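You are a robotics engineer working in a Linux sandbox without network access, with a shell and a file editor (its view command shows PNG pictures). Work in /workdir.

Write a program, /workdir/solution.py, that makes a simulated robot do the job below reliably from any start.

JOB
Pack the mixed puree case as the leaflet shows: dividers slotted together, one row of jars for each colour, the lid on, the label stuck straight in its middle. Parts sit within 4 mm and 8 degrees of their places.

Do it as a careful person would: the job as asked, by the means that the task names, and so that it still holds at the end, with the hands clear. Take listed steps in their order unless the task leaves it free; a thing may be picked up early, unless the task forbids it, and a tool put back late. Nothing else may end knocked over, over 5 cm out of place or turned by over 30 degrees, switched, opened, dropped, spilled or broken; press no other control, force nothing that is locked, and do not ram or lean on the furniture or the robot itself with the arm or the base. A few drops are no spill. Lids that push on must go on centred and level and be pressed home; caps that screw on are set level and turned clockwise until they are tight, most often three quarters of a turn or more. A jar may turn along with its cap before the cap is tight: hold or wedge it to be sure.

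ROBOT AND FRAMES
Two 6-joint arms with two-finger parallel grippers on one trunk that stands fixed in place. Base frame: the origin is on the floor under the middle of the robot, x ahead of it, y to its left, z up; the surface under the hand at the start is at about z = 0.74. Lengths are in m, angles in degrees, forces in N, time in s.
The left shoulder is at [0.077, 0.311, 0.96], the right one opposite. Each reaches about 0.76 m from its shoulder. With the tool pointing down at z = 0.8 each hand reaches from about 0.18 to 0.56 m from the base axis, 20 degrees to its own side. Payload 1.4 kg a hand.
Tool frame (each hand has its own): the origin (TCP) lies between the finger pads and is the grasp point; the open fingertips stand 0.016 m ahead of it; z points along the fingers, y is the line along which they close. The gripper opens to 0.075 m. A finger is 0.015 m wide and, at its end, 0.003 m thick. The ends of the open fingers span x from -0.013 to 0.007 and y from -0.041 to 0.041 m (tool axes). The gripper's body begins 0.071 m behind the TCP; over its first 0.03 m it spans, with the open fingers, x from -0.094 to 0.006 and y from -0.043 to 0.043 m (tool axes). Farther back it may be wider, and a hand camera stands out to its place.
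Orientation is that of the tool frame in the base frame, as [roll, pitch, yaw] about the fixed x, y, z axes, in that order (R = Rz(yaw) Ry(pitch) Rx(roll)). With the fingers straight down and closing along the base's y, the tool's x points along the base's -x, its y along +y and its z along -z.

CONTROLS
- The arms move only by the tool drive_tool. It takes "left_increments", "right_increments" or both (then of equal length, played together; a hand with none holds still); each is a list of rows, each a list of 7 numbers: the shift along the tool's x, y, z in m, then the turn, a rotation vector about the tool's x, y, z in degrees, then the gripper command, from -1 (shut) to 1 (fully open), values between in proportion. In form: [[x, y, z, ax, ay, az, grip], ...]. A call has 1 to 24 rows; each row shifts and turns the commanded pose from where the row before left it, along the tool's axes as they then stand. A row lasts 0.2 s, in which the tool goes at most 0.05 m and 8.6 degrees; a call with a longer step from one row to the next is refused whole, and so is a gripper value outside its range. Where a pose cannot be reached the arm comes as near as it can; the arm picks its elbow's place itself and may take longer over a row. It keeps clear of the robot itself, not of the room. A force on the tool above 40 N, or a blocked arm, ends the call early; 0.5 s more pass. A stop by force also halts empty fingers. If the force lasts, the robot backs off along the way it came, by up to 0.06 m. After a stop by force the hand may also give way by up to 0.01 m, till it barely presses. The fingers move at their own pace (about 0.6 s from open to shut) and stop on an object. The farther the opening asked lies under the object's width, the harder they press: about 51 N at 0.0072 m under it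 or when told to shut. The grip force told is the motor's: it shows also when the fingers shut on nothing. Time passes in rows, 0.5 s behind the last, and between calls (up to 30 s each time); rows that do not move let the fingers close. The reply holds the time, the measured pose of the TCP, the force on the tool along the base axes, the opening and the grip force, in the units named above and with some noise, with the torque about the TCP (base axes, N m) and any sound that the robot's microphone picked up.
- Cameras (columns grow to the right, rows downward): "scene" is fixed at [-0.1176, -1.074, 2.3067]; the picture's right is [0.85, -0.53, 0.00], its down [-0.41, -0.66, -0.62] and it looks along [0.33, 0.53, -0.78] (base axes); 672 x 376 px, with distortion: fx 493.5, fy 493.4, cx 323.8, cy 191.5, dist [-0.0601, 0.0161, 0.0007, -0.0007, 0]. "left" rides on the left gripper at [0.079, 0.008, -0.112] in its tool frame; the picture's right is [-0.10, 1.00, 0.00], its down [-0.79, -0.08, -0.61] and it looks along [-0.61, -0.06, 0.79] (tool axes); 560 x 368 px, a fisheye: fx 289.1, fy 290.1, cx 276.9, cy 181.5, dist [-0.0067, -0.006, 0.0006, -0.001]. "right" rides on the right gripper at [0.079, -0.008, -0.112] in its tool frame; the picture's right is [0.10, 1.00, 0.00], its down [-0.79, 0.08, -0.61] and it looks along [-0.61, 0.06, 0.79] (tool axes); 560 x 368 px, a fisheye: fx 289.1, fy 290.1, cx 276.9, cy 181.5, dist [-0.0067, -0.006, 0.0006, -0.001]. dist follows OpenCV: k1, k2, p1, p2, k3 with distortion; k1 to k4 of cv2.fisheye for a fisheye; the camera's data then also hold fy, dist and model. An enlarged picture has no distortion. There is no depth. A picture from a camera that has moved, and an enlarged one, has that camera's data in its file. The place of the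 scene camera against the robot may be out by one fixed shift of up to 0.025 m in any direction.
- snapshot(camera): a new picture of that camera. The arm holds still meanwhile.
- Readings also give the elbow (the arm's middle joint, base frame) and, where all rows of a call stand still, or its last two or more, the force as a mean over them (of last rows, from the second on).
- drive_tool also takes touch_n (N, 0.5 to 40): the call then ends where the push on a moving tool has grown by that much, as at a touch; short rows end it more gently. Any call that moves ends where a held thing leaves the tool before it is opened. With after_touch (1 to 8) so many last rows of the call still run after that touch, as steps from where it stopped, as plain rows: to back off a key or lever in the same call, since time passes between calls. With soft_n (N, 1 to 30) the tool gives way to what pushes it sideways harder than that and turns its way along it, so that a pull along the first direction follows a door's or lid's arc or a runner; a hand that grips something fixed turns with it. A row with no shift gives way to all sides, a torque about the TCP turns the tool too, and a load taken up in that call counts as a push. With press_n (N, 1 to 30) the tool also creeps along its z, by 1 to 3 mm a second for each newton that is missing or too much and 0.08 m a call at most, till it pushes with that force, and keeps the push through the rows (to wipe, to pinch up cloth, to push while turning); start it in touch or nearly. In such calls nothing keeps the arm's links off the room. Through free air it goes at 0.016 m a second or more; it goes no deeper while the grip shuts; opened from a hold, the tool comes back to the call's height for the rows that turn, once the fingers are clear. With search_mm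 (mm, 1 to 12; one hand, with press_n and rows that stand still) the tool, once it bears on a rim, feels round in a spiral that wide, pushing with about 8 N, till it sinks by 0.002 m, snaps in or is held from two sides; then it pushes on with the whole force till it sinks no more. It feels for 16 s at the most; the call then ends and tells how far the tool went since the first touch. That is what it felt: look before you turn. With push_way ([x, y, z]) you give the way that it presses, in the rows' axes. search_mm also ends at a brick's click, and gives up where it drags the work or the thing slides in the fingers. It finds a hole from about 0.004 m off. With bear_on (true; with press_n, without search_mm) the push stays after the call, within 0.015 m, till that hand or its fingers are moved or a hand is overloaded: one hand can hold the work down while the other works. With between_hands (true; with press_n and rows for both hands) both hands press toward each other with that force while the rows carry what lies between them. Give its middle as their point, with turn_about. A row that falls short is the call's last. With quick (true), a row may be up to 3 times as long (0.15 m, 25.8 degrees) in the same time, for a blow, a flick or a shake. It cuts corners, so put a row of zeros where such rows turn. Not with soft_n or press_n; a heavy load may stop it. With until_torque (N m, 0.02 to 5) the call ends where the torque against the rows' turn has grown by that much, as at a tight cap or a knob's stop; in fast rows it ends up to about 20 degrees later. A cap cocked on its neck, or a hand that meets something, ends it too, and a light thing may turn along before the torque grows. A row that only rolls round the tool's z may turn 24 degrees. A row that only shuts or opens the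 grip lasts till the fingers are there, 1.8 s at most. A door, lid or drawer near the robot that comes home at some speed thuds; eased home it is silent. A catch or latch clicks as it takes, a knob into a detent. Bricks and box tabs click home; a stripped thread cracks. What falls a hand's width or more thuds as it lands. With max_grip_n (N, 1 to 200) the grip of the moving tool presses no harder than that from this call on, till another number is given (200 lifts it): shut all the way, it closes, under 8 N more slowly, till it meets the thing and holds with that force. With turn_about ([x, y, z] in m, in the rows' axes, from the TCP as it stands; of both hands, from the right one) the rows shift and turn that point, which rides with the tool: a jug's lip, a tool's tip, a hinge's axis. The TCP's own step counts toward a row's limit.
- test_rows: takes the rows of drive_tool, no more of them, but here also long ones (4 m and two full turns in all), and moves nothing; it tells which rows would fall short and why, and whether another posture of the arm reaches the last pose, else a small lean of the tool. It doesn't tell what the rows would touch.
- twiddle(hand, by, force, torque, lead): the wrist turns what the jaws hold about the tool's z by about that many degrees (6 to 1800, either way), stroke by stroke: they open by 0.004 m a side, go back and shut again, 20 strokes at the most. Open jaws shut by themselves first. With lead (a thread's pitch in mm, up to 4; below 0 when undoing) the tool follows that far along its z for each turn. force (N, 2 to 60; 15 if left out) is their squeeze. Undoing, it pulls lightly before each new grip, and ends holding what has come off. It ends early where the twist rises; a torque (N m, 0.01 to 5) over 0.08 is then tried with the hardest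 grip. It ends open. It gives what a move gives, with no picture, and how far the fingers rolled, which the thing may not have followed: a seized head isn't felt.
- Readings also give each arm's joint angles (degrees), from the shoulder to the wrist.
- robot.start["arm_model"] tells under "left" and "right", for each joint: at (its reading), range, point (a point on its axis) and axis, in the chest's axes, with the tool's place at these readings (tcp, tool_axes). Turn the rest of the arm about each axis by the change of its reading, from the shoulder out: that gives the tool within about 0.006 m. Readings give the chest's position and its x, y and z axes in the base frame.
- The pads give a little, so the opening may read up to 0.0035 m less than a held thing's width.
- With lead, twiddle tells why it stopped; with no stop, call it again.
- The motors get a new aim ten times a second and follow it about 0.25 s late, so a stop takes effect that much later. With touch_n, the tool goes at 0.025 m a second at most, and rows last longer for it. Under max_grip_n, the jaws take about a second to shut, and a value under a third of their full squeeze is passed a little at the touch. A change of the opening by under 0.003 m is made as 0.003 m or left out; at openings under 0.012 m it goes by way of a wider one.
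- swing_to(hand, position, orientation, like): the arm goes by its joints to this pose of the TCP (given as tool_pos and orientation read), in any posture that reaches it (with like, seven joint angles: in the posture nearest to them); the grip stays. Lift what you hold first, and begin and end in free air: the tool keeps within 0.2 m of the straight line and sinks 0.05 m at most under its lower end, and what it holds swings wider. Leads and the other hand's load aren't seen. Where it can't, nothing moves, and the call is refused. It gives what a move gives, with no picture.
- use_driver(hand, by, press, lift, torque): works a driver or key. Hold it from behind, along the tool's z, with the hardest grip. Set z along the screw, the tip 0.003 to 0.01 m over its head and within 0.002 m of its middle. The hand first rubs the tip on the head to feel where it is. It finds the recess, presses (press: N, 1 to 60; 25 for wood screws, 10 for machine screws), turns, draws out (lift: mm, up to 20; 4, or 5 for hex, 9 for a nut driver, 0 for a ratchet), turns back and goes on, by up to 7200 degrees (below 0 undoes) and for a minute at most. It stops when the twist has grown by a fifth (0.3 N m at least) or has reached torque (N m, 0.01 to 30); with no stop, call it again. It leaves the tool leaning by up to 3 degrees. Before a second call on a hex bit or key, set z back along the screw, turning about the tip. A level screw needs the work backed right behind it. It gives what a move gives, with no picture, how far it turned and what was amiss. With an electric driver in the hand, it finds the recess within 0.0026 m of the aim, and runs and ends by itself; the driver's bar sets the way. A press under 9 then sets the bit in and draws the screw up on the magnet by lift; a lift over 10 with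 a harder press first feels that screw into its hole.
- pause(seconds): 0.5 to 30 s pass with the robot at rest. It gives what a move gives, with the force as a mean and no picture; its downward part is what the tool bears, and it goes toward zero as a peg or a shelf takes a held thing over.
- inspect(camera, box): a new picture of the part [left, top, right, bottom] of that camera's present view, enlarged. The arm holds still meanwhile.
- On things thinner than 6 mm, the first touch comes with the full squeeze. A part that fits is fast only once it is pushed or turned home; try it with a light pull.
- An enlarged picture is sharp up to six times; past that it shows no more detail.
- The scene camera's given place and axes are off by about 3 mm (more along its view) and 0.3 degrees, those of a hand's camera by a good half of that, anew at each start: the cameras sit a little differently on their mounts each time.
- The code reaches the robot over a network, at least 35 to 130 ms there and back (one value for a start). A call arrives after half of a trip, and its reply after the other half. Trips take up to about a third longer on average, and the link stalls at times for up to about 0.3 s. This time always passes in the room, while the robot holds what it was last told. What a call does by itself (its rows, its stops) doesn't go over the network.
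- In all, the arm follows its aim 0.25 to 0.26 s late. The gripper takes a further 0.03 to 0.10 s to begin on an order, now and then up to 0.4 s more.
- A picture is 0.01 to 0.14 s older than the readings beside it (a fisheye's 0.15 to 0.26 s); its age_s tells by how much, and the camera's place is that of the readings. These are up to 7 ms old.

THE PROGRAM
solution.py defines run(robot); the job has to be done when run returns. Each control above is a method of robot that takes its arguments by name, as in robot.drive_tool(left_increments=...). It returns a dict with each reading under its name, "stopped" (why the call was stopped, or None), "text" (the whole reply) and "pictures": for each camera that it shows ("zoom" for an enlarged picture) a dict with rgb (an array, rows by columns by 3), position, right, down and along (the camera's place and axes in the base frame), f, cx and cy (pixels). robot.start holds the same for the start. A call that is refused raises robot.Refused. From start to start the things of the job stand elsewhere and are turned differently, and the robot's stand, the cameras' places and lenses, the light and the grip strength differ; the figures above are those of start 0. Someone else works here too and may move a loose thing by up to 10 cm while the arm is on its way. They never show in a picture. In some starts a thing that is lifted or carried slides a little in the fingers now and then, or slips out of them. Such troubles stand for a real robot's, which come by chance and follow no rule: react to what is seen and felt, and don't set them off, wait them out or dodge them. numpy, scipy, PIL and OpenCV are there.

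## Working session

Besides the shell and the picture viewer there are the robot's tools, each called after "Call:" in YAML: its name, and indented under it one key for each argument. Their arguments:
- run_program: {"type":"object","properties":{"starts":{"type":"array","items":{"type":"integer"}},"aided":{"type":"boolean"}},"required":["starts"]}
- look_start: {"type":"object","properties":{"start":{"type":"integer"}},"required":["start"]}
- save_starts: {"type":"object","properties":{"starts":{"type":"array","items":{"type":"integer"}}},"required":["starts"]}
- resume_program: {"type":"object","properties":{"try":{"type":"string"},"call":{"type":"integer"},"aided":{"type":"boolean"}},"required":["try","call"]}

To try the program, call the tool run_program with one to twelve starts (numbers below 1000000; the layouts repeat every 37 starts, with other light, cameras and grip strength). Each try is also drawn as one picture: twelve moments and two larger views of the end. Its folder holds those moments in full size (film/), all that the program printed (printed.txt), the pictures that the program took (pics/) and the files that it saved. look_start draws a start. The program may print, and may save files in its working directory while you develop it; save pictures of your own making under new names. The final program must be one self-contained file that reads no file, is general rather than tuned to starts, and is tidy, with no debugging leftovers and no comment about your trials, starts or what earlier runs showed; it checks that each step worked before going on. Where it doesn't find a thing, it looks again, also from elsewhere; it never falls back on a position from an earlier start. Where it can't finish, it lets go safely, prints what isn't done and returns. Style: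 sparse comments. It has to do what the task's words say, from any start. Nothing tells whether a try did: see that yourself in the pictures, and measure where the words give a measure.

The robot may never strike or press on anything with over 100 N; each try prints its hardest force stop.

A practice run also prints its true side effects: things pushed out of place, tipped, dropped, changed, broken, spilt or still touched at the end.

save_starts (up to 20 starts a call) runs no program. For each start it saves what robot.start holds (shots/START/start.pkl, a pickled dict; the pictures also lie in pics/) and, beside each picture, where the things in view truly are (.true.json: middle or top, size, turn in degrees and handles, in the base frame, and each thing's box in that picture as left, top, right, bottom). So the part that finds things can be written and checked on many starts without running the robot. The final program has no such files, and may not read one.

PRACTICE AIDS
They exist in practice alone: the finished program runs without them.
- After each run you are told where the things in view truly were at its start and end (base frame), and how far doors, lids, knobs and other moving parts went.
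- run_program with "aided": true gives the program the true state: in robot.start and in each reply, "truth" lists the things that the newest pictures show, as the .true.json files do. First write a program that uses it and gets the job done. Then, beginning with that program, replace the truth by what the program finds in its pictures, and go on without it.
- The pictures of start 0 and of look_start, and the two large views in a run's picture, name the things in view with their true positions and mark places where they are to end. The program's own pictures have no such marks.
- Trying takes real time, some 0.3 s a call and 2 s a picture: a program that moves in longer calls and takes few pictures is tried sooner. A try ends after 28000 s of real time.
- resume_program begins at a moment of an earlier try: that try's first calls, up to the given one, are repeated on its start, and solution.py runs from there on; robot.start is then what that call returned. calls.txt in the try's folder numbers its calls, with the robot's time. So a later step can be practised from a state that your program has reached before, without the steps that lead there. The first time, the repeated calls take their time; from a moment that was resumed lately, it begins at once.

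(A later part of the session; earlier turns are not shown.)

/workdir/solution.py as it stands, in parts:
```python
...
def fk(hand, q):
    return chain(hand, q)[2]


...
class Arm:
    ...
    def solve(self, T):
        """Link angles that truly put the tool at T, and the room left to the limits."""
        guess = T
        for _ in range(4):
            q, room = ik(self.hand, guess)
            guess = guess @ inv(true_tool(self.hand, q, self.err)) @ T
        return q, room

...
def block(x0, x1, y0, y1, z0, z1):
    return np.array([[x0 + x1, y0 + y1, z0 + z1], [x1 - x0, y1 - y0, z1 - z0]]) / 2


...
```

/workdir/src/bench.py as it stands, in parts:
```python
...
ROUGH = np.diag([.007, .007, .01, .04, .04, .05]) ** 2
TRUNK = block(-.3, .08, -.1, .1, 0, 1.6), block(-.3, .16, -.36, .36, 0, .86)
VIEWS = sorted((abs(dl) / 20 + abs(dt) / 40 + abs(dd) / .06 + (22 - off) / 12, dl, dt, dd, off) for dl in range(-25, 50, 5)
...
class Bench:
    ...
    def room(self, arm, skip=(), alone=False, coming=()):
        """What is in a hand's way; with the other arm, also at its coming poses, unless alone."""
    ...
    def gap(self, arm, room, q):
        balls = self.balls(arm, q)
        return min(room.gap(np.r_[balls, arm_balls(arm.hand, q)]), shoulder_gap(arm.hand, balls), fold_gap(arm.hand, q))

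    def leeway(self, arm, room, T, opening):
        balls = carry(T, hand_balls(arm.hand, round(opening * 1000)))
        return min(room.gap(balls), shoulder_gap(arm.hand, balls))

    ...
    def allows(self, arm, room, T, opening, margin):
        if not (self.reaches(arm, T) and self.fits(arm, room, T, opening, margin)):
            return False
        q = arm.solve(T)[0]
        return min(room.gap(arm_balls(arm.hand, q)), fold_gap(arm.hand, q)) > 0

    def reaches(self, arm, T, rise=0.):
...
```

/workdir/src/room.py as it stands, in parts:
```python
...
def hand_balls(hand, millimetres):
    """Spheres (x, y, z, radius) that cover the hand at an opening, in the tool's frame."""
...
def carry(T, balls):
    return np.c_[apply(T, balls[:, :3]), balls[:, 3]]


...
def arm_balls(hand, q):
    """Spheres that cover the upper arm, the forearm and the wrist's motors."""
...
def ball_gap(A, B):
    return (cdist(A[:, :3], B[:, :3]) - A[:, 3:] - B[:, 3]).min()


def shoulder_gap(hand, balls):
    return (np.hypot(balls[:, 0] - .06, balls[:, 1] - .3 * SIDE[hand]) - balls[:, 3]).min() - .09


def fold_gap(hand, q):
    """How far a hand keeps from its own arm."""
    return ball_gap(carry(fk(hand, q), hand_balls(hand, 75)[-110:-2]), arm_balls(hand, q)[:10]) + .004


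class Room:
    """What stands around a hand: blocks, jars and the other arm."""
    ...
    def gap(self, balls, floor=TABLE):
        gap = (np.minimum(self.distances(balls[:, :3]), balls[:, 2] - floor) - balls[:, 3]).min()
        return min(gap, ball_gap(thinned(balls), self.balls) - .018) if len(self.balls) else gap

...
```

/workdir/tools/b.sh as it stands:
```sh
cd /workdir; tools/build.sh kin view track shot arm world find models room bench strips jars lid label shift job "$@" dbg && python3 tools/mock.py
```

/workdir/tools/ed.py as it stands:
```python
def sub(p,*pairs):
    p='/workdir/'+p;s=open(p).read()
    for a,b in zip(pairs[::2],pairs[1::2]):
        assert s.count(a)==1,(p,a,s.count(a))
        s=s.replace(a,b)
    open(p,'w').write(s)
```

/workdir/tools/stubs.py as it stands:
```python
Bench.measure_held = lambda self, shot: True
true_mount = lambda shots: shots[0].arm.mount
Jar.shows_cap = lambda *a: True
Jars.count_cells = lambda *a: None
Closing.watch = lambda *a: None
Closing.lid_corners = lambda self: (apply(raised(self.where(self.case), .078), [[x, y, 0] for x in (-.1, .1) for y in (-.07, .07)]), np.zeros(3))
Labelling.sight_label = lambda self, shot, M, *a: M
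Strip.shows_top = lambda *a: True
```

```bash
cd /workdir; cat src/jars.py src/lid.py
```

```text
PAD = pose([-.004, 0, .008])
TILTS = (8, 16, 24, 32, 40, 48, 56, 64)
WIDE_JAWS, EASED_JAWS = .064, .048
AROUND = np.array([(0, 0), (3.5, 0), (-3.5, 0), (0, 3), (0, -3), (6.5, 0), (-6.5, 0)]) / 1000


def on_cap(P, heading, tilt):
    """The hand's pose on the cap of a jar that stands at P."""
    lowest = min(.008 / np.cos(D(tilt)), .01 / np.sin(D(tilt)))
    return pose(np.add(P, [0, 0, .0562 + lowest]), aim(heading, D(tilt))) @ inv(PAD)


class Jars(Dividers):
    """Carries the jars into their cells, by way of the table where no one arm can."""

    def cells(self, colour):
        c = self.case
        row = self.far_side * (1 - list(Jar.HUES).index(colour))
        return [pose([(i - 1.5) * c.PITCH, row * c.PITCH, c.FLOOR]) for i in range(4)]

    def holds(self, arm, room, P, opening, drops=(0,), rise=.095):
        """For each tilt, the best way to hold a jar at P: its cost, heading and height."""
        for tilt in TILTS if np.hypot(P[0] - .06, P[1] - .3 * SIDE[arm.hand]) < .73 else ():
            best = 9,
            for turn in sorted(range(-90, 91, 10), key=abs):
                heading = radial(arm.hand, P) + D(turn)
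                T = on_cap(P, heading, tilt)
                cost = abs(turn) / 90 + abs(tilt - 16) / 30
                if cost > best[0] or not self.reaches(arm, T, rise):
                    continue
                for drop in drops:
                    gap = self.leeway(arm, room, raised(T, drop), opening)
                    if gap > .0008:
                        best = min(best, (cost + drop / .006 + .003 / gap, heading, drop))
            if len(best) == 3:
                yield (arm, tilt), best

    def picks(self, jar, P=None):
        P = self.where(jar)[:3, 3] if P is None else P
        return dict(way for arm in self.arms.values() for way in self.holds(arm, self.room(arm, [jar], True), P, WIDE_JAWS + .004))

    def puts(self, cell):
        P = (self.where(self.case) @ cell)[:3, 3]
        for arm in (self.right, self.left):
            yield from self.holds(arm, self.room(arm, alone=True), P, EASED_JAWS - .002, np.arange(0, .019, .003), .09)

    def free_spots(self, jar):
        """Clear places on the table, well inside the ground that the job's things stood on."""
        room = self.room(self.left, [jar], True)
        hull = ConvexHull(self.ground).equations
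        spots = [np.array([x, y, TABLE]) for x in np.arange(.25, self.where(self.case)[0, 3] + .03, .025)
                 for y in np.arange(-.25, .45, .025)]
        return [P for P in spots if (hull[:, :2] @ P[:2] + hull[:, 2]).max() < 0
                and room.gap(np.array([[*P[:2], z, .0255] for z in (.75, .79)]), 0) > .035]

    def plan_detour(self, jar, picks, puts):
        """A spot where one hold can set the jar down and another can take it on."""
        def rough(P):
            return min(max(np.hypot(P[0] - .06, P[1] - .3 * SIDE[arm.hand]), .38) for arm, _ in picks) ** 2 + \
                min(max(np.hypot(P[0] - .06, P[1] - .3 * SIDE[arm.hand]), .38) for arm, _ in puts) ** 2
        plans = []
        for P in sorted(self.free_spots(jar), key=rough)[:40:2]:
            there = self.picks(jar, P)
            first, second = [[(ways[k][0] + there[k][0], k) for k in ways if k in there] for ways in (picks, puts)]
            if first and second:
                cost, key = min(first, key=lambda way: way[0])
                plans.append((cost + min(way[0] for way in second), key, P, there[key][1]))
            if len(plans) == 4:
                break
        return min(plans, key=lambda plan: plan[0])[1:] if plans else None

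    def lift_jar(self, arm, jar, heading, tilt):
        def grip(shot, share):
            self.cal.loosen(jar.name)
            if not self.check(shot, jar, share):
                raise Trouble(f'the {jar.name} is not where it was')
            return on_cap(self.where(jar)[:3, 3], heading, tilt)
        self.park(arm.partner)
        arm.fingers(WIDE_JAWS)
        P = self.where(jar)[:3, 3]
        shot = self.look(arm, P + [0, 0, .05], .19, np.degrees(heading - radial(arm.hand, P)), min(tilt + 25, 60))
        self.travel(arm, raised(grip(shot, .55), .035))
        arm.line(raised(grip(self.picture(arm), .4), .002), .008)
        T = grip(self.picture(arm), .4)
        arm.settle(T, .0015)
        LOG('on cap', arm.miss(T)[0] * 1e3)
        width = arm.fingers(0, 50, 4)
        LOG('width', width)
        if not .04 < width < .047:
            arm.fingers(WIDE_JAWS, rows=3)
            raise Trouble(f'the fingers missed the cap of the {jar.name}')
        self.take(arm, jar)
        self.standing.remove(jar)
        arm.came = [raised(T, .04), T, raised(T, .09)]
        arm.line(raised(arm.tool(), .09), .012)

    def upright(self, arm, P, heading):
        """The hand's pose that has the held jar standing at P."""
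        axis = arm.in_hand[:3, 2]
        tilt = np.arctan2(-axis[0], -axis[2])
        R = aim(heading, tilt)
        return pose(P - R @ arm.in_hand[:3, 3], R)

    def cell_jar(self, arm, jar, cell, heading, drop):
        def goal(height, offset=(0, 0)):
            return self.upright(arm, apply(self.where(self.case) @ cell, [*offset, height]), heading)
        self.travel(arm, goal(.088))
        inward = -np.sign(cell[:2, 3]) * (abs(cell[:2, 3]) > .05)
        around = AROUND @ rz(yaw_of(self.where(self.case)) - heading)[:2, :2]
        for offsets in (around[:3], around):
            self.line_up(arm)
            try:
                self.feel_down(arm, goal, (.08, .066, .063), arm.in_hand[:3, 3], offsets + .002 * inward)
                self.feel_down(arm, goal, (.06, max(drop + .003, .018), drop), arm.in_hand[:3, 3], offsets - .001 * inward)
                break
            except Caught:
                arm.line(goal(.088), .006)
        else:
            raise Trouble(f'the {jar.name} does not go into its cell')
        self.packed[jar] = cell
        self.let_go(arm, EASED_JAWS)
        self.cal.loosen('case')
        arm.line(raised(arm.tool(), .06), .01)
        shot = self.look(arm, self.where(jar)[:3, 3] + [0, 0, .068], .24, 0, 30)
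        self.confirm(arm, self.case, shot)
        if not jar.shows_cap(shot, self.where(jar)):
            raise Trouble(f'the {jar.name} is not seen in its cell')

    def stand_jar(self, arm, jar, P, heading):
        self.travel(arm, self.upright(arm, P + [0, 0, .088], heading))
        self.measure_held(self.picture(arm))
        arm.through([self.upright(arm, P + [0, 0, z], heading) for z in (.012, -.001)], .007)
        self.let_go(arm, WIDE_JAWS)
        self.stand(jar, pose(P))
        arm.line(raised(arm.tool(), .06), .01)
        if not self.check(self.picture(arm), jar, .55):
            raise Trouble(f'the {jar.name} does not stand where it was put')

    def open_cells(self, colour):
        return [c for c in self.cells(colour) if not any(np.allclose(c, T) for T in self.packed.values())]

    def count_cells(self, shots):
        """Bring the list of packed jars in line with the caps that are seen in the cells."""
        for colour in Jar.HUES:
            jars = [jar for jar in self.jars if jar.colour == colour and jar not in (self.left.held, self.right.held)]
            known = [self.packed.pop(jar) for jar in jars if jar in self.packed]
            jars.sort(key=lambda jar: jar in self.standing)
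            for cell in self.cells(colour):
                seen = {jars[0].shows_cap(shot, self.where(self.case) @ cell) for shot in shots} if jars else {False}
                if True in seen or (False not in seen and any(np.allclose(cell, T) for T in known)):
                    self.packed[jars.pop(0)] = cell
        self.standing = [thing for thing in self.standing if thing not in self.packed]

    def unload_jar(self, arm):
        """Find a cell, else a free spot, for the jar that a hand still holds."""
        jar, axis = arm.held, arm.in_hand[:3, 2]
        key = arm, min(TILTS, key=lambda tilt: abs(D(tilt) - np.arctan2(-axis[0], -axis[2])))
        ways = [(puts[key], cell) for cell in self.open_cells(jar.colour) for puts in [dict(self.puts(cell))] if key in puts]
        if ways and self.troubles < 2:
            way, cell = min(ways, key=lambda w: w[0])
            return self.cell_jar(arm, jar, cell, *way[1:])
        for P in sorted(self.free_spots(jar), key=lambda P: np.linalg.norm(P - arm.tool()[:3, 3])):
            there = self.picks(jar, P)
            if key in there:
                return self.stand_jar(arm, jar, P, there[key][1])
        raise Trouble(f'there is nowhere to put the {jar.name}')

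    def pack_jar(self):
        """Bring the next jar into its row, or a step nearer to it."""
        for arm in self.arms.values():
            if arm.held:
                return self.unload_jar(arm)
        colour = next(jar.colour for jar in self.jars if jar not in self.packed)
        jars = [jar for jar in self.standing if isinstance(jar, Jar) and jar.colour == colour]
        if not jars:
            raise Trouble(f'a {colour} jar is not to be seen')
        cells = self.open_cells(colour)
        picks, puts = [self.picks(jar) for jar in jars], [dict(self.puts(cell)) for cell in cells]
        best = [[min(((a[k][0] + b[k][0], k) for k in a if k in b), key=lambda way: way[0], default=(15, None))
                 for b in puts] for a in picks]
        costs = np.array([[way[0] for way in row] for row in best])
        i, j = min(zip(*linear_sum_assignment(costs)), key=lambda pair: costs[pair] + 50 * (not picks[pair[0]]))
        key = best[i][j][1]
        if key:
            LOG('direct', jars[i].name, key[0].hand, key[1], picks[i][key], puts[j][key], cells[j][:2, 3] * 1e3)
            self.lift_jar(key[0], jars[i], picks[i][key][1], key[1])
            self.cell_jar(key[0], jars[i], cells[j], *puts[j][key][1:])
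            return
        plan = picks[i] and puts[j] and self.plan_detour(jars[i], picks[i], puts[j])
        if not plan:
            raise Trouble(f'there is no way to bring the {jars[i].name} to its cell')
        key, P, heading = plan
        LOG('detour', jars[i].name, key[0].hand, key[1], P * 1e3)
        self.lift_jar(key[0], jars[i], picks[i][key][1], key[1])
        self.stand_jar(key[0], jars[i], P, heading)


LID_DEEP, DIPS = .017, D([12, 18, 24, 30, 36, 42])
IN_GRIP = np.diag([.004, .004, .004, .09, .05, .05]) ** 2


def hinges():
    """Places where the lid's skirt can lie on the lower finger; x points along the fingers."""
    for k, (a, b) in enumerate([(Lid.B, Lid.A), (Lid.A, Lid.B)] * 2):
        for along, turn in product(np.linspace(.02 - b, b - .02, 2 * int(b / .03)), D(range(-45, 46, 15))):
            yield pose(R=rz((k + 1) * np.pi / 2)) @ pose([-a, along, -Lid.H], rz(turn))


def on_skirt(hinge, roll, dip=0., half=Lid.H / 2):
    return hinge @ pose(R=ry(dip)) @ pose([LID_DEEP, 0, half], pinch(0, 0, roll)) @ pose([.003, 0, -.016])


def lid_jaws(dip):
    """The opening at which both fingers touch the level lid."""
    return (Lid.H + LID_DEEP * np.sin(dip)) / np.cos(dip)


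def backed(T, by, up=0.):
    return shifted(T, [*-by * T[:2, 2] / np.hypot(*T[:2, 2]), up])


class Closing(Jars):
    """Takes the lid by its edge, hooks the far corner on the case and lets it down."""

    def lid_path(self, in_hand, seat, slope):
        """The hand's poses: beside the case, over it, dipped, hooked, let down and drawn away."""
        corner = np.sign(inv(in_hand)[:2, 3])
        far = pose([*-corner * [Lid.A - Lid.WALL, Lid.B - Lid.WALL], -Lid.H])
        lean = rotmat(slope * np.r_[corner[::-1] * [Lid.A, -Lid.B], 0] / np.hypot(Lid.A, Lid.B))
        poses = [self.where(self.case) @ seat @ pose([*-corner * np.add(Case.OUTER, out), height - Lid.WALL], lean) @ inv(in_hand @ far)
                 for height, out in ((.025, -.03), (.012, .005), (-.016, .005), (-.016, -.002), (-.025, -.002))]
        return poses + [backed(poses[-1], .035, .004)]

    def lid_puts(self, in_hand, room=None):
        """The ways to put the held lid on: cost, seat and slope."""
        arm, room = self.right, room or self.room(self.right, alone=True)
        for F in (pose(), HALF_TURN):
            seat = pose([0, 0, Case.H + Lid.WALL]) @ F
            for slope in D([9, 11, 13, 16]):
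                path = self.lid_path(in_hand, seat, slope)
                if all(self.allows(arm, room, T, .036, .001) for T in path):
                    yield slope / D(5) + .05 / min(arm.solve(T)[1] for T in path), seat, slope
                    break

    def lid_lift(self, hinge, roll, dip, carry):
        """The hand's poses that raise the lid's edge until the lid lies flat between the fingers."""
        poses = []
        for s in np.linspace(0, 1, 4):
            raise_ = pose([.16 * (1 - np.cos(s * carry)), 0, .16 * np.sin(s * carry)])
            poses.append(self.where(self.lid) @ on_skirt(hinge @ raise_, roll, dip + s * (carry - dip), lid_jaws((1 - s) * dip) / 2))
        return poses + [raised(poses[-1], .05 + .1 * carry)]

    def lid_pick(self, room, hinge, roll):
        """The least dips of the hand for taking the lid at a place and for carrying it off, or None."""
        arm, L = self.right, self.where(self.lid)
        for dip in DIPS:
            T, opening = L @ on_skirt(hinge, roll, dip, lid_jaws(dip) / 2), lid_jaws(dip) + .012
            if all(self.allows(arm, room, P, opening, .002) for P in (T, backed(T, .03, .004), backed(T, .03, .05))):
                for carry in DIPS:
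                    if all(self.allows(arm, room, T, .04, .002) for T in self.lid_lift(hinge, roll, dip, carry)):
                        return dip, carry
                return None
        return None

    def lid_holds(self):
        room = self.room(self.right, [self.lid, self.case], True)
        return [hold for hold in product(hinges(), D([90, -90])) if self.lid_pick(room, *hold)]

    def lid_plans(self, holds):
        room = self.room(self.right, [self.lid], True)
        for hinge, roll in holds:
            put = min((way[0] for way in self.lid_puts(inv(on_skirt(hinge, roll)), room)), default=None)
            dips = put and self.lid_pick(room, hinge, roll)
            if dips:
                yield put + sum(dips) / D(15) + abs(wrap(yaw_of(hinge), np.pi / 2)), hinge, roll, *dips

    def fetch_lid(self):
        arm = self.right
        arm.fingers(.075)
        self.stand(self.lid, self.where(self.lid), .002 if self.lid in self.standing else .01)
        self.circle(arm, self.lid, [(20, 30, .28), (0, 40, .24)])
        plan = min(self.lid_plans(self.lid_holds()), key=lambda plan: plan[0], default=None)
        if plan is None:
            raise Trouble('there is no way to take the lid to the case')
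        _, hinge, roll, dip, carry = plan
        LOG('note', 'lid plan', self.where(self.lid) @ hinge, np.degrees([roll, dip, carry]))
        G = on_skirt(hinge, roll, dip, lid_jaws(dip) / 2)
        arm.fingers(lid_jaws(dip) + .012)
        self.travel(arm, backed(self.where(self.lid) @ G, .03, .05))
        if not self.check(self.picture(arm), self.lid, .4):
            raise Trouble('the lid is not where it was')
        T = self.where(self.lid) @ G
        arm.line(backed(T, .03, .004), .008)
        arm.settle(backed(T, .025, .002), .0015)
        arm.line(T, .005)
        arm.settle(T, .0015)
        if arm.fingers(0, 9, 5) < .022:
            arm.fingers(lid_jaws(dip) + .012, rows=3)
            arm.line(backed(T, .03, .004), .008)
            raise Trouble('the fingers missed the lid')
        path = self.lid_lift(hinge, roll, dip, carry)
        arm.held, arm.in_hand, arm.came = self.lid, inv(on_skirt(hinge, roll)), [backed(T, .03, .004)] + path
        self.standing.remove(self.lid)
        arm.through(path[1:-1], .006)
        arm.fingers(0, 25, 3)
        arm.line(path[-1], .01)

    def watch(self, arm, shot, spread):
        """Measure how a hand holds its thing, in a picture from the other hand."""
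        fit = fit_thing(shot, arm.held, inv(shot.camera()) @ arm.tool() @ arm.in_hand, seen_from(arm.in_hand, spread))
        LOG('watch', arm.held.name, fit)
        if not fit or fit['share'] < .5:
            raise Trouble(f'the {arm.held.name} is not seen in the hand')
        arm.in_hand = inv(arm.tool()) @ shot.camera() @ fit['T']

    def put_lid(self):
        arm, eye = self.right, self.left
        ways = list(self.lid_puts(arm.in_hand))
        if not ways:
            raise Trouble('the lid does not reach the case')
        _, seat, slope = min(ways, key=lambda way: way[0])

        def goal(k):
            return self.lid_path(arm.in_hand, seat, slope)[k]
        corner = -np.sign(inv(arm.in_hand)[:3, 3]) * [Lid.A, Lid.B, 0]
        self.stand_by(eye, self.case, apply(seat, .7 * corner), (.32, 0, 30), lambda: [goal(0), goal(4)])
        self.travel(arm, goal(0))
        shot = self.picture(eye)
        self.watch(arm, shot, IN_GRIP)
        cover = Room([(arm.tool() @ arm.in_hand, Lid.solids[0])], [], [])
        if not self.check(shot, self.case, .5, cover) and not self.troubles:
            raise Trouble('the case is not seen under the lid')
        try:
            arm.line(goal(1), .008)
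            self.watch(arm, self.picture(eye), IN_GRIP / 9)
            arm.settle(goal(1), .002, apply(arm.in_hand, corner))
            for k in (2, 3, 4):
                arm.line(goal(k), .003)
                LOG('lid', k, arm.miss(goal(k), apply(arm.in_hand, corner))[0] * 1e3, arm.miss(goal(k))[0] * 1e3)
            self.let_go(arm, .036)
        finally:
            if not arm.held:
                self.lid.z = self.lid.level = TABLE + Case.H + Lid.WALL
                self.stand(self.lid, self.where(self.case), .003)
                self.lid_on = True
        arm.line(goal(5), .005)
        self.park(eye)
        self.withdraw(arm)

    def lid_corners(self):
        """Where the lid lies on the case: places near its corners, and its shift from the case's middle."""
        arm = self.right
        arm.fingers(.075)
        for turn in (0, 30, -30):
            C = raised(self.where(self.case), Case.H + Lid.WALL)
            shot = self.look(arm, C[:3, 3], .28, turn, 25)
            spread = np.diag([.005, .005, .009, .06, .05, .03]) ** 2
            fit = fit_thing(shot, self.lid, inv(shot.camera()) @ raised(C, .006), spread)
            LOG('lid on', fit)
            if fit and fit['share'] > .7:
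                L = shot.camera() @ fit['T']
                self.stand(self.lid, L, .003)
                return apply(L, [[x, y, 0] for x in (-.1, .1) for y in (-.07, .07)]), (L - C)[:3, 3] * [1, 1, 0]
            if self.spot(self.lid, [shot]):
                self.stand(self.case, self.where(self.lid))
        raise Trouble('the lid is not seen on the case')

    def seat_lid(self):
        """Work the lid down where it rides high, then press it home."""
        self.park(self.left)
        for _ in range(5):
            corners, shift = self.lid_corners()
            LOG('corners', (corners[:, 2] - self.lid.z) * 1e3, shift * 1e3)
            if corners[:, 2].max() < self.lid.z + .004:
                self.press([corners.mean(0)], .014)
                self.closed = self.lid_corners()[0][:, 2].max() < self.lid.z + .003
                if self.closed:
                    return
            else:
                high = corners[corners[:, 2] > corners[:, 2].max() - .005].mean(0)
                self.press([(high + corners.mean(0)) / 2], .007, -shift * (1 + .004 / (np.linalg.norm(shift) + .001)))
        raise Trouble('the lid does not go home')

    def close_case(self):
        if not self.lid_on:
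            if not self.right.held:
                self.fetch_lid()
            self.put_lid()
        self.seat_lid()
```

```bash
cd /workdir; cat src/label.py src/arm.py
```

```text
LABEL_JAWS, FLAP, OVER_LABEL = .024, -.0127, (.24, 0, 12)
ON_FINGER = np.diag([.003, .003, .002, .1, .1, .1]) ** 2
ON_LID = np.diag([.003, .003, .0003, .15, .01, .04]) ** 2


def on_label(side, turn, roll, dip=0., twist=0.):
    """The hand's pose on a near corner of the label; the twist starts the peel."""
    return pose([side * .028, -.025, 0], ry(-side * twist) @ rx(-dip) @ pinch(np.pi / 2 + turn, 0, roll)) @ inv(TIP)


def laying(grip, dip, slope, height=0.):
    """The hand's pose over the label's place, with the flap at a dip and the rest sloping down to the far edge."""
    run = Label.B - FLAP
    return pose([0, Label.B - run * np.cos(slope), height + run * np.sin(slope)], rx(-dip)) @ pose([0, -FLAP, 0]) @ grip


def undrooped(in_hand):
    """The hand's pose on the held label's flap, and the angle by which the rest droops."""
    up = np.array([0, np.sign(in_hand[1, 2]), 0])
    along = in_hand[:3, 0] * [1, 0, 1] / np.hypot(in_hand[0, 0], in_hand[2, 0])
    grip = pose([0, FLAP, 0]) @ inv(pose(apply(in_hand, [0, FLAP, 0]), np.c_[along, np.cross(up, along), up]))
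    return grip, -np.arcsin((grip @ in_hand)[2, 1])


class Labelling(Closing):
    """Peels the label off by a corner and rolls it onto the lid."""

    def label_path(self, place, grip, dip):
        """The hand's poses: high over the lid, far edge down, laid up to the flap, drawn away."""
        poses = [place @ laying(grip, dip, slope, height) for slope, height in ((dip, .022), (dip, 0), (0, .001))]
        return poses + [backed(poses[-1], .03, .008)]

    def label_plans(self, top):
        """The ways to bring the label to a lid that lies at top: cost, pinch, turn on the lid and dip there."""
        arm, W = self.left, self.where(self.label)
        room, lid = self.room(arm, [self.label], True), Room([(top, Lid.solids[0])], [], [])
        for side, turn, roll in product((-1, 1), D(range(-8, 41, 8)), D([90, -90])):
            grip = side, side * turn, roll
            T = W @ on_label(*grip, D(25), D(9))
            poses = [backed(T, .035), T, raised(T, .05), W @ on_label(*grip, D(25), D(18))]
            if not (self.reaches(arm, poses[3]) and all(self.allows(arm, room, P, LABEL_JAWS, .002) for P in poses[:3])):
                continue
            for F, dip in product((pose(), HALF_TURN), D([29, 36, 43])):
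                path = self.label_path(top @ F, on_label(*grip), dip)
                space = min(arm.solve(P)[1] for P in poses + path)
                if space > self.margin and self.fits(arm, lid, raised(path[2], .004), .008, .002):
                    for cost, _ in self.viewpoints(self.right, top[:3, 3], *OVER_LABEL, path[::2]):
                        yield .1 / space + abs(turn - D(8)) + 3 * dip + cost / 5, grip, F, dip
                        break

    def peel(self, W, grip):
        """Lift the pinched corner in small steps; whether the label came along."""
        arm = self.left
        for twist in D([9, 18]):
            for height in (.006, .012, .018, .025, .032, .04):
                T = raised(W @ on_label(*grip, D(25), twist), height)
                arm.line(T, .003)
                LOG('peel', height, arm.miss(T, TIP[:3, 3])[0] * 1e3)
                if arm.miss(T, TIP[:3, 3])[0][2] > .008:
                    break
            else:
                return True
        return False

    def fetch_label(self):
        arm = self.left
        arm.fingers(.075)
        self.cal.loosen('label', .004, .03)
        self.circle(arm, self.label, [(-25, 35, .18), (20, 42, .18)])
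        plan = min(self.label_plans(self.where(self.lid)), key=lambda plan: plan[0], default=None)
        if plan is None:
            raise Trouble('there is no way to take the label to the lid')
        _, grip, self.label_turn, self.label_dip = plan
        LOG('note', 'label plan', self.where(self.label), grip[0], np.degrees([*grip[1:], self.label_dip]))
        G = raised(on_label(*grip, D(25), D(9)), -.002)
        arm.fingers(LABEL_JAWS)
        self.travel(arm, backed(self.where(self.label) @ G, .045, .03))
        if not self.check(self.picture(arm), self.label, .5):
            raise Trouble('the label is not where it was')
        W = self.where(self.label)
        arm.line(backed(W @ G, .03), .008)
        arm.settle(backed(W @ G, .03), .002)
        arm.line(W @ G, .004)
        arm.settle(W @ G, .0015, TIP[:3, 3])
        arm.fingers(0, 50, 4)
        if not self.peel(W, grip):
            arm.line(W @ G, .004)
            arm.fingers(LABEL_JAWS, rows=3)
            arm.line(backed(W @ G, .035), .006)
            raise Trouble('the label does not come off its feeder')
        arm.held, arm.in_hand = self.label, inv(on_label(*grip))
        self.standing.remove(self.label)
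        arm.came = [backed(W @ G, .035), W @ G, raised(W @ G, .06)]
        arm.line(arm.came[-1], .006)

    def sight_label(self, shot, M, spread, pivot, part):
        """Fit the label beyond y = part, likely at M from its place with a spread about a pivot; None if it isn't seen."""
        T, cov = self.cal.expect(shot, 'lid')
        lid = fit_thing(shot, self.lid, T, 4 * cov)
        if not lid or lid['share'] < .5:
            raise Trouble('the lid is not where it was')
        place = lid['T'] @ self.label_turn
        fit = fit_thing(shot, Label(part), place @ M, seen_from(pose(-pivot), spread))
        LOG('sight', lid, fit, *([inv(place) @ fit['T'] @ pose([0, Label.B, 0])] if fit else []))
        return inv(place) @ fit['T'] if fit and fit['share'] > .6 else None

    def lay_label(self):
        """Set the far edge down and lower the rest onto the lid, keeping the edge on its line by sight."""
        arm, eye, dip = self.left, self.right, self.label_dip

        def ahead():
            return self.label_path(self.where(self.lid) @ self.label_turn, inv(arm.in_hand), dip)
        LOG('state', self)
        self.stand_by(eye, self.lid, (0, 0, 0), OVER_LABEL, lambda: ahead()[::2])
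        self.travel(arm, ahead()[0])
        place, far = self.where(self.lid) @ self.label_turn, np.array([0, Label.B, 0])
        for height, scale in ((.009, 1), (.004, .3), (0, .3)):
            M = self.sight_label(self.picture(eye), inv(place) @ arm.tool() @ arm.in_hand, scale ** 2 * ON_FINGER,
                                 inv(arm.in_hand)[:3, 3], -Label.B if scale == 1 else FLAP)
            if M is None:
                arm.held = None
                raise Trouble('the label is not seen in the hand')
            arm.in_hand = inv(arm.tool()) @ place @ M
            grip, droop = undrooped(arm.in_hand)
            T = place @ laying(grip, dip, dip + droop, height)
            arm.line(T, .003)
            arm.settle(T, .0007, apply(arm.in_hand, far))
            LOG('hover', np.degrees(droop), arm.miss(T, apply(arm.in_hand, far))[0] @ place[:3, :3] * 1e3)
        fix = np.zeros(3)
        for slope in (dip + droop) * np.array([.8, .55, .3, 0, 0]):
            T = place @ pose(fix) @ laying(grip, dip, slope, .001)
            arm.line(T, .002)
            arm.settle(T, .0007, TIP[:3, 3], 4)
            M = self.sight_label(self.picture(eye), pose(far, rx(-slope / 2)) @ pose(-far), ON_LID, far, -FLAP)
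            miss = arm.miss(T, TIP[:3, 3])[0] @ place[:3, :3]
            LOG('lay', np.degrees(slope), fix * 1e3, miss * 1e3)
            if M is not None:
                fix = np.clip(fix - .8 * (apply(M, far) - far + miss) * [1, 1, 0], -.003, .003)
        if miss[2] < -.005:
            raise Trouble('the label does not get down to the lid')
        self.let_go(arm, .012)
        arm.line(backed(arm.tool(), .03, .008), .003)
        self.park(eye)
        self.withdraw(arm)

    def inspect_label(self):
        """The label's pose from its place; None if it isn't seen there."""
        eye = self.right
        eye.fingers(.075)
        self.park(self.left)
        for turn in (0, 35, -35):
            shot, = self.circle(eye, self.lid, [(turn, 15, .24)])
            M = self.sight_label(shot, pose(), np.diag([.005, .005, .001, .03, .03, .08]) ** 2, np.zeros(3), -Label.B)
            if M is not None:
                LOG('laid', M)
                return M
        return None

    def find_label(self):
        """A label that isn't on the lid is still on its feeder, or clings to the fingers."""
        arm = self.left
        self.park(self.right)
        if not self.spot(self.label, [self.look(arm, self.where(self.label)[:3, 3], .18, 0, 35)]):
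            arm.fingers(0, 50, 4)
            arm.held = self.label

    def stick_label(self):
        if self.label in self.standing:
            self.fetch_label()
        if self.left.held:
            self.lay_label()
        if self.inspect_label() is None:
            self.find_label()
            raise Trouble('the label is not seen on the lid')
        L = self.where(self.lid)
        spots = sorted(product(np.linspace(-.03, .03, 4), repeat=2), key=lambda p: np.hypot(*p))
        self.press(apply(L, [[x, y, 0] for x, y in spots]), .008)
        M = self.inspect_label()
        if M is None or np.linalg.norm((self.where(self.lid) - L)[:3, 3]) > .008:
            raise Trouble('the label has moved under the pressing')
        self.stuck = True
        shift, turn = np.hypot(*M[:2, 3]), abs(np.degrees(yaw_of(M)))
        if shift > .004 or turn > 8:
            print(f'Not done: the label is stuck {shift * 1000:.0f} mm and {turn:.0f} degrees from its place.')


class Trouble(RuntimeError):
    pass


class Caught(Trouble):
    pass


def reading(reply, hand):
    return pose(reply[hand + '_tool_pos'], Rot.from_euler('xyz', reply[hand + '_orientation'], degrees=True).as_matrix())


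def shortfall(reply):
    """Why a call did not get to its end; the joints' usual lag doesn't count."""
    lags = re.findall(r'short by ([\d.]+) m and ([\d.]+) degrees', reply['text'])
    if 'would meet' in reply['text'] or any(float(way) > .015 or float(turn) > 8 for way, turn in lags):
        return 'a pose is out of reach'
    return reply['stopped']


def difference(A, B):
    """The nudge that takes pose A to pose B."""
    M = inv(A) @ B
    return np.r_[M[:3, 3], rotvec(M[:3, :3])]


def between(A, B, s):
    return nudge(A, s * difference(A, B))


def shifted(T, d):
    return pose(T[:3, 3] + d, T[:3, :3])


def true_tool(hand, q, err):
    """The tool's pose with the errors of stand, joints and hand mount."""
    base = pose([.06, .3 * SIDE[hand], .96])
    return nudge(nudge(base, err[:6]) @ inv(base) @ fk(hand, q + err[6:12]), err[12:])


def torques(hand, q, load, own=1):
    """What the weights of a load and of the arm itself ask of each joint."""
    origins, axes, T = chain(hand, q)
    masses = ((origins[2], 1.1 * own, 2), (origins[3], .72 * own, 3), (origins[4], .62 * own, 4),
              (apply(T, [-.03, 0, -.09]), .7 * own, 6), (T[:3, 3], load, 6))
    return sum(9.81 * mass * np.cross(axes, P - origins)[:, 2] * (np.arange(6) < n) for P, mass, n in masses)


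class Arm:
    PLAY = np.radians([.15, .08, .02, .03, .11, .09])
    GIVE = np.radians([0, .06, .02, .35, .3, 0])
    DEAD = np.radians([.03, .05, .05, .08, .08, .15])
    STIFF = np.array([80., 80, 80, 35, 35, 35])

    def __init__(self, robot, hand):
        self.robot, self.hand = robot, hand
        self.friction = np.radians([.35, 1.1, .65, .62, .62, .6])
        self.bias = np.radians([0, 0, -.4, .2, 0, 0])
        self.err = np.zeros(18)
        self.cmd = reading(robot.start, hand)
        self.mount = inv(self.cmd) @ View(robot.start['pictures'][hand]).told
        self.q = ik(hand, self.cmd)[0]
        self.play = np.zeros(6)
        self.way = np.zeros(6)
        self.opening = robot.start[hand + '_opening']
        self.grip, self.synced = 1., False
        self.held = self.in_hand = self.came = self.first = self.partner = None

    def load(self):
        return self.held.weight if self.held else 0

    def flex(self, q):
        return -self.GIVE * torques(self.hand, q, self.load())

    def link(self):
        return self.q + self.play + self.flex(self.q)

    def tool(self):
        return true_tool(self.hand, self.link(), self.err)

    def solve(self, T):
        """Link angles that truly put the tool at T, and the room left to the limits."""
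        guess = T
        for _ in range(4):
            q, room = ik(self.hand, guess)
            guess = guess @ inv(true_tool(self.hand, q, self.err)) @ T
        return q, room

    def sag(self, q):
        return torques(self.hand, q, self.load(), 0) / self.STIFF

    def take(self, reply):
        q = ik(self.hand, reading(reply, self.hand))[0]
        self.q, self.play = q, np.clip(self.play - (q - self.q), -self.PLAY, self.PLAY)
        self.opening = reply[self.hand + '_opening']

    def send(self, poses, still=1, **options):
        rows, at = [], self.cmd
        for T in poses:
            d = difference(at, T)
            n = int(max(np.linalg.norm(d[:3]) / .049, np.linalg.norm(d[3:]) / .148)) + 1
            for k in range(n):
                step = difference(between(at, T, k / n), between(at, T, (k + 1) / n))
                rows.append([*map(float, step[:3]), *map(float, np.degrees(step[3:])), self.grip])
            at = T
        rows += [[0.] * 6 + [self.grip]] * still
        for k in range(0, len(rows), 24):
            reply = self.robot.drive_tool(**{self.hand + '_increments': rows[k:k + 24]}, **options)
            why = shortfall(reply)
            self.synced &= 'out of reach' not in reply['text']
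            LOG('text', [line for line in reply['text'].splitlines() if re.search('reach|sound|hear|stopped|thud|click', line)])
            if self.held and (reply[self.hand + '_opening'] < .5 * self.held.width or 'left the tool' in str(why)):
                LOG('note', 'lost', self.held.name, why)
                why, self.held = f'the {self.held.name} slipped out', None
            if why:
                self.take(reply)
                self.cmd, self.synced = reading(reply, self.hand), False
                self.way[:] = 0
                LOG('stopped', self.hand, why)
                raise Trouble(why)
        self.cmd = at
        self.partner.take(reply)
        return reply

    def sync(self):
        """Make the commanded pose known again; needs free air."""
        T = fk(self.hand, self.q)
        angles = Rot.from_matrix(T[:3, :3]).as_euler('xyz', degrees=True)
        try:
            reply = self.robot.swing_to(hand=self.hand, position=T[:3, 3].tolist(), orientation=angles.tolist())
        except self.robot.Refused:
            return
        self.take(reply)
        self.cmd, self.synced = T, True
        self.way[:] = 0

    def relax(self):
        """Stop pushing against whatever holds the hand back."""
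        self.take(self.send([fk(self.hand, self.q + self.bias + self.sag(self.q))]))
        self.way[:] = 0

    def follow(self, path, still=1):
        """Run through link angles, leading each joint by its friction and play."""
        q, play, way = self.q.copy(), self.play.copy(), self.way.copy()
        lead = ik(self.hand, self.cmd)[0] - q - self.sag(q)
        poses, turned = [], np.array([q, play])
        for link in path:
            link = link - self.flex(link)
            e = link - q - play
            go = abs(e) > self.DEAD
            sign = np.sign(e)
            care = np.where((sign != way) & (len(path) == 1), .75, 1)
            lead = np.where(go, self.bias + sign * self.friction * care, lead)
            if not poses and len(path) > 1 and (go & (sign != way)).any():
                poses.append(fk(self.hand, q + lead + self.sag(q)))
            turned = np.where(go & (sign != way), [q, play], turned)
            play = np.where(go, -sign * self.PLAY, play)
            q = np.where(go, link - play, q)
            way = np.where(go, sign, way)
            poses.append(fk(self.hand, np.clip(q + lead + self.sag(q), LO + .005, HI - .005)))
        far = abs(q - self.q).max() > .08
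        reply = self.send(poses, still)
        self.q, self.play = turned
        self.take(reply)
        self.way = way
        short = (q - self.q) * go * (care == 1)
        if abs(short).max() > .1:
            self.synced = False
        short = np.clip(short, -.012, .012) * .6 if far else np.clip(short, -.006, .006) * .3
        self.bias += short
        self.friction = np.clip(self.friction + .2 * short * way, .003, .028)

    def miss(self, T, point=(0, 0, 0)):
        """How far a point of the tool is from where pose T has it, and the turn between them."""
        now = self.tool()
        return apply(T, point) - apply(now, point), np.linalg.norm(difference(now, T)[3:])

    def settle(self, T, tol=.001, point=(0, 0, 0), tries=6):
        for _ in range(tries):
            d, turn = self.miss(T, point)
            if np.linalg.norm(d * [1, 1, .5]) < tol and turn < 10 * tol:
                return True
            self.follow(self.links([T]))
        return False

    def sink(self, goal, start, end, point, step=.003):
        """Go down along goal(height) in small, corrected steps; gives the height where the hand stays."""
        height, idle, waits = start, 0, 0
        d = self.miss(goal(height), point)[0]
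        while idle < 3 and height - d[2] > end + .001:
            last = height - d[2]
            waits = waits + 1 if np.hypot(*d[:2]) > .0015 and waits < 2 and d[2] > -.003 else 0
            height = max(min(height - step * (not waits), last), last - .006, end - .002)
            self.follow(self.links([goal(height)]))
            d = self.miss(goal(height), point)[0]
            idle = idle + 1 if height - d[2] > last - .001 and d[2] < -.002 else 0
            LOG('sink', '%.1f' % ((height - d[2]) * 1e3), d * 1e3)
        return height - d[2]

    def through(self, stops, pace=.02, still=1):
        """Go along straight lines, by about the pace in each row."""
        poses = []
        for A, B in zip([self.tool()] + stops, stops):
            d = difference(A, B)
            n = int(max(np.linalg.norm(d[:3]) / pace, np.linalg.norm(d[3:]) / min(.1, 6 * pace))) + 1
            poses += [between(A, B, (k + 1) / n) for k in range(n)]
        self.follow(self.links(poses), still)

    def line(self, T, pace=.02, still=1):
        self.through([T], pace, still)

    def links(self, poses):
        solved = [self.solve(T) for T in poses]
        if min(room for _, room in solved) < -.1:
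            raise Trouble('a pose is out of reach')
        return [q for q, _ in solved]

    def fingers(self, width, force=None, rows=2):
        self.grip = float(np.clip(2 * width / .075 - 1, -1, 1))
        self.take(self.send([], rows, **({'max_grip_n': force} if force else {})))
        return self.opening
```

```bash
cd /workdir/tools; cat ed.py; cat simall.sh; cat > e1.py <<'EOF'
from ed import sub
sub('src/room.py', '''def fold_gap(hand, q):
    """How far a hand keeps from its own arm."""
    return ball_gap(carry(fk(hand, q), hand_balls(hand, 75)[-110:-2]), arm_balls(hand, q)[:10]) + .004


''', '')
sub('src/bench.py', ''', shoulder_gap(arm.hand, balls), fold_gap(arm.hand, q))''', ''', shoulder_gap(arm.hand, balls))''',
'''        q = arm.solve(T)[0]
        return min(room.gap(arm_balls(arm.hand, q)), fold_gap(arm.hand, q)) > 0
''', '''        return room.gap(arm_balls(arm.hand, arm.solve(T)[0])) > 0
''', 'block(-.3, .16, -.36, .36, 0, .86)', 'block(-.3, .164, -.36, .36, 0, .86)')
EOF
python3 e1.py; cd ..; tools/b.sh x3; wc -l solution.py; cat tools/sim.py | head -80
```

```text
def sub(p,*pairs):
    p='/workdir/'+p;s=open(p).read()
    for a,b in zip(pairs[::2],pairs[1::2]):
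        assert s.count(a)==1,(p,a,s.count(a))
        s=s.replace(a,b)
    open(p,'w').write(s)
cd /workdir; export OMP_NUM_THREADS=1 OPENBLAS_NUM_THREADS=1
python3 tools/sim.py 0 1 2 3 4 5 6 7 8 9 > /tmp/s1.txt 2>&1 &
python3 tools/sim.py 10 11 12 13 14 15 16 17 18 19 > /tmp/s2.txt 2>&1; wait; cat /tmp/s1.txt /tmp/s2.txt | cut -c1-${1:-230}
ok
2476 solution.py
"""offline kinematic mock: python3 tools/sim.py [-v] starts...  (runs solution.py w/o dbg, perception bypassed)"""
import sys,json,pickle,traceback,time,os
import numpy as np
np.set_printoptions(precision=1,suppress=True,linewidth=200)
src=open('/workdir/solution.py').read().split('\nimport pickle, traceback')[0]
verbose='-v' in sys.argv
g={'LOG':(lambda *a:print('  ',*[('%.4g'%x if isinstance(x,float) else x) for x in a]) if verbose else None)}
g['traceback']=traceback
g['save_state']=lambda *a:None
exec(compile(src,'solution.py','exec'),g);globals().update({k:v for k,v in g.items() if not k.startswith('__')})
class Refused(Exception): pass
class Fake:
    Refused=Refused
    def __init__(s,start):
        s.start=pickle.load(open(f'/workdir/shots/{start}/start.pkl','rb'))
        s.cmd={h:reading(s.start,h) for h in SIDE};s.q={h:ik(h,s.cmd[h])[0] for h in SIDE};s.open={h:.075 for h in SIDE};s.calls=0;s.rows=0;s.pics=0;s.worst=[]
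    def reply(s):
        r={'stopped':None,'text':''}
        for h in SIDE:
            T=fk(h,s.q[h]);r[h+'_tool_pos']=T[:3,3];r[h+'_orientation']=Rot.from_matrix(T[:3,:3]).as_euler('xyz',degrees=True);r[h+'_opening']=s.open[h];r[h+'_wrist_force']=[0,0,0]
        s.calls+=1;return r
    def drive_tool(s,left_increments=None,right_increments=None,**o):
        for h,rows in (('left',left_increments),('right',right_increments)):
            if not rows: continue
            assert 1<=len(rows)<=24
            arm=s.job.arms[h]
            for r in rows:
                assert np.linalg.norm(r[:3])<=.05 and np.linalg.norm(r[3:6])<=8.6 and -1<=r[6]<=1,r
                s.cmd[h]=nudge(s.cmd[h],np.r_[r[:3],np.radians(r[3:6])]);qc=ik(h,s.cmd[h])[0];qc=qc-arm.sag(qc)
                f=np.radians([[.35,1.1,.2,.9,.65,.6],[.35,1.1,1.1,.4,.65,.6]])
                s.q[h]=np.clip(s.q[h],qc-f[0],qc+f[1]);s.rows+=1
                want=(r[6]+1)/2*.075
                s.open[h]=max(want,s.width(h) if want<.001 else 0)
        return s.reply()
    def width(s,h):
        arm=s.job.arms[h]
        if arm.held: t=arm.held
        else:
            P=apply(arm.tool(),[0,0,.012]);things=s.job.standing+s.job.rack.strips+list(s.job.packed)
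            def dist(t):
                p=apply(inv(s.job.where(t)),P);return min(np.linalg.norm(np.maximum(abs(p-c)-hh,0)) for c,hh in t.solids)
            t=min(things,key=dist)
            if dist(t)>.006: return 0.
        return {Strip:.0023,Jar:.042,Lid:.026,Label:.0001,Case:.007,Rack:.01}[type(t)]
    def swing_to(s,hand,position,orientation):
        s.cmd[hand]=pose(position,Rot.from_euler('xyz',orientation,degrees=True).as_matrix());return s.reply()
    def pause(s,seconds): return s.reply()
class Pic:
    def __init__(s,arm): s.arm,s.hand=arm,arm.hand;s.C=arm.tool()@arm.mount
    def camera(s): return s.C
def layout(start):
    real=f'/workdir/layouts/{start%37}.pkl'
    if os.path.exists(real): return pickle.load(open(real,'rb'))
    t=json.load(open(f'/workdir/shots/{start}/pics/000_scene.true.json'));t=t if isinstance(t,list) else t['things']
    P=lambda k,z=.74:pose([*k['centre'][:2],z],rz(np.radians(k['yaw'])));rng=np.random.default_rng(start)
    L={'case':P(t[0]),'rack':P(t[3])};c,r=L['case'][:3,3],L['rack'][:3,3]
    L['lid']=pose([r[0]+.225,min(r[1]-.06,c[1]-.3),.7965],rz(np.radians(rng.uniform(80,100))))
    jars=[np.array(k['centre'][:2]) for k in t[6:]]
    for _ in range(999):
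        p=np.array([c[0]+rng.uniform(.13,.22),c[1]+rng.uniform(.34,.45)])
        if all(np.linalg.norm(p+[.02,0]-j)>.11 for j in jars): break
    L['label']=pose([*p,.815],rz(np.radians(rng.uniform(-100,-80))))
    while len(jars)<12:
        p=c[:2]+rng.uniform([-.17,-.2],[.15,.5])
        if all(np.linalg.norm(p-j)>.09 for j in jars) and all((abs(apply(inv(L[k]),[*p,0])[:2])>m).any() for k,m in (('case',[.165,.133]),('rack',[.16,.12]),('lid',[.17,.14]),('label',[.1,.13]))): jars.append(p)
    for i,k in enumerate(rng.permutation(12)): L[f'{list(Jar.HUES)[i//4]} jar {i%4+1}']=pose([*jars[k],.74])
    return L
def simulate(start,run=None):
    robot=Fake(start);L=layout(start)
    init=Bench.__init__
    def new(self,r): init(self,r);r.job=self
    def picture(self,arm): robot.pics+=1;return Pic(arm)
    def spot(self,thing,shots,**o):
        if thing not in self.standing: self.stand(thing,L[thing.name])
        return True
    def count(self,shots,*a,**o):
        for j in self.jars:
            if j not in self.standing and j not in self.packed: self.stand(j,L[j.name])
        return True
    Bench.__init__,Bench.picture,Bench.check,Bench.spot,Bench.count_jars=new,picture,lambda *a,**k:True,spot,count
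```

```bash
cd /workdir; export OMP_NUM_THREADS=1 OPENBLAS_NUM_THREADS=1; (timeout 550 python3 tools/sim.py 0 10 > /tmp/s1.txt 2>&1 & timeout 550 python3 tools/sim.py 14 15 > /tmp/s2.txt 2>&1; wait); cat /tmp/s1.txt /tmp/s2.txt | cut -c1-260
```

```text
0 [488. -68.] 91 ok | calls 712 pics 135 detours 0 drops [0, 0, 0, 3, 0, 0, 0, 0, 0, 0, 6, 9] cleared 0 55s
10 [ 467. -206.] -86 ok | calls 724 pics 139 detours 0 drops [0, 0, 0, 12, 0, 0, 0, 0, 0, 12, 9, 15] slide right [0. 0.] 15 cleared 0 51s
14 [401. -51.] -88 ok | calls 761 pics 155 detours 0 drops [0, 0, 0, 0, 0, 0, 0, 0, 0, 0, 3, 9] there is no way to take the lid to the case slide right [15. 60.] 0 cleared 0 155s
Not done: long strip 2, short strip 1, short strip 2, short strip 3, purple jar 1, purple jar 2, purple jar 3, purple jar 4, green jar 1, green jar 2, green jar 3, green jar 4, orange jar 1, orange jar 2, orange jar 3, orange jar 4, lid, label. Gave up because
15 [ 547. -121.] -93 ok | calls 226 pics 138 detours 0 drops [] the place of the long strip 2 is out of reach the place of the long strip 2 is out of reach the place of the long strip 2 is out of reach the place of the long strip 2 is out of reach the place of
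```

```bash
cd /workdir/tools; sed -n 80,200p sim.py; cat t_w2.py; cat st.py
```

```text
    Bench.__init__,Bench.picture,Bench.check,Bench.spot,Bench.count_jars=new,picture,lambda *a,**k:True,spot,count
    if os.path.exists('/workdir/tools/stubs.py'): exec(open('/workdir/tools/stubs.py').read(),g)
    t=time.time();log=[];old=g['LOG'];g['LOG']=lambda *a:(log.append(a),old(*a))
    try: (run(robot,L) if run else g['run'](robot));out='ok'
    except Exception as e: out=traceback.format_exc()[-900:] if verbose else repr(e)+' '+'>'.join(f.name for f in traceback.extract_tb(e.__traceback__)[2:])
    Bench.__init__=init;g['LOG']=old
    drops=[round(a[5][2]*1e3) for a in log if a[0]=='direct']
    print(start,np.round(L['case'][:2,3]*1e3),round(np.degrees(yaw_of(L['case']))),out,'| calls',robot.calls,'pics',robot.pics,'detours',sum(a[0]=='detour' for a in log),'drops',drops,*[a[2] for a in log if a[:2]==('note','trouble')],*['slide %s %s %d'%(a[2],np.round((a[4]-a[3])[:2,3]*1e3),np.degrees(wrap(yaw_of(a[4])-yaw_of(a[3])))) for a in log if a[:2]==('note','slide')],'cleared',sum(a[0]=='clear' for a in log),'%.0fs'%(time.time()-t),flush=True)
if __name__=='__main__':
    for s in [int(a) for a in sys.argv[1:] if a!='-v']: simulate(s)
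from sim import *
import sim,collections
def run(robot,L):
    job=Job(robot);job.survey();arm=job.right
    holds=job.without_jars(pose()).lid_holds()
    print('lid',job.where(job.lid)[:2,3]*1e3,np.degrees(yaw_of(job.where(job.lid))),len(holds))
    for yaw in (75,90,105):
      for y in (-.05,-.12,-.19):
        out=[]
        for x in np.arange(.44,.57,.02):
            case=pose([x,y,.74],rz(D(yaw)));t=job.without_jars(case);o=''
            t.margin=.1
            o+='s' if all(t.plan_strip(s) for s in job.strips[:2]) else '-'
            t.margin=.1;a=any(t.lid_plans(holds))
            if not a: t.margin=.07;b=any(t.lid_plans(holds))
            o+='L' if a else 'l' if b else '-'
            t.margin=.1;o+='B' if any(t.label_plans(raised(case,.078))) else '-'
            out.append(o)
        print(yaw,y,*out,flush=True)
for s in sys.argv[1:]: simulate(int(s),run)
"state(run, file): a Job from a saved state, on the kinematic mock"
from sim import *
import sim
dbg=open('/workdir/src/dbg.py').read()
g['pickle']=pickle
exec(dbg[dbg.index('def load_state'):dbg.index('_run = run')],g)
def state(run,name='state.pkl'):
    import re
    r=Fake(int(re.search(r'start(\d+)',run)[1])%37);job=g['load_state'](r,f'/workdir/runs/{run}/{name}');r.job=job
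    for h,a in job.arms.items(): r.cmd[h]=a.cmd;r.q[h]=a.q;r.open[h]=a.opening
    return job

Bench.picture=lambda self,arm:Pic(arm)
Bench.check=lambda *a,**k:True
exec(open('/workdir/tools/stubs.py').read(),g)
```

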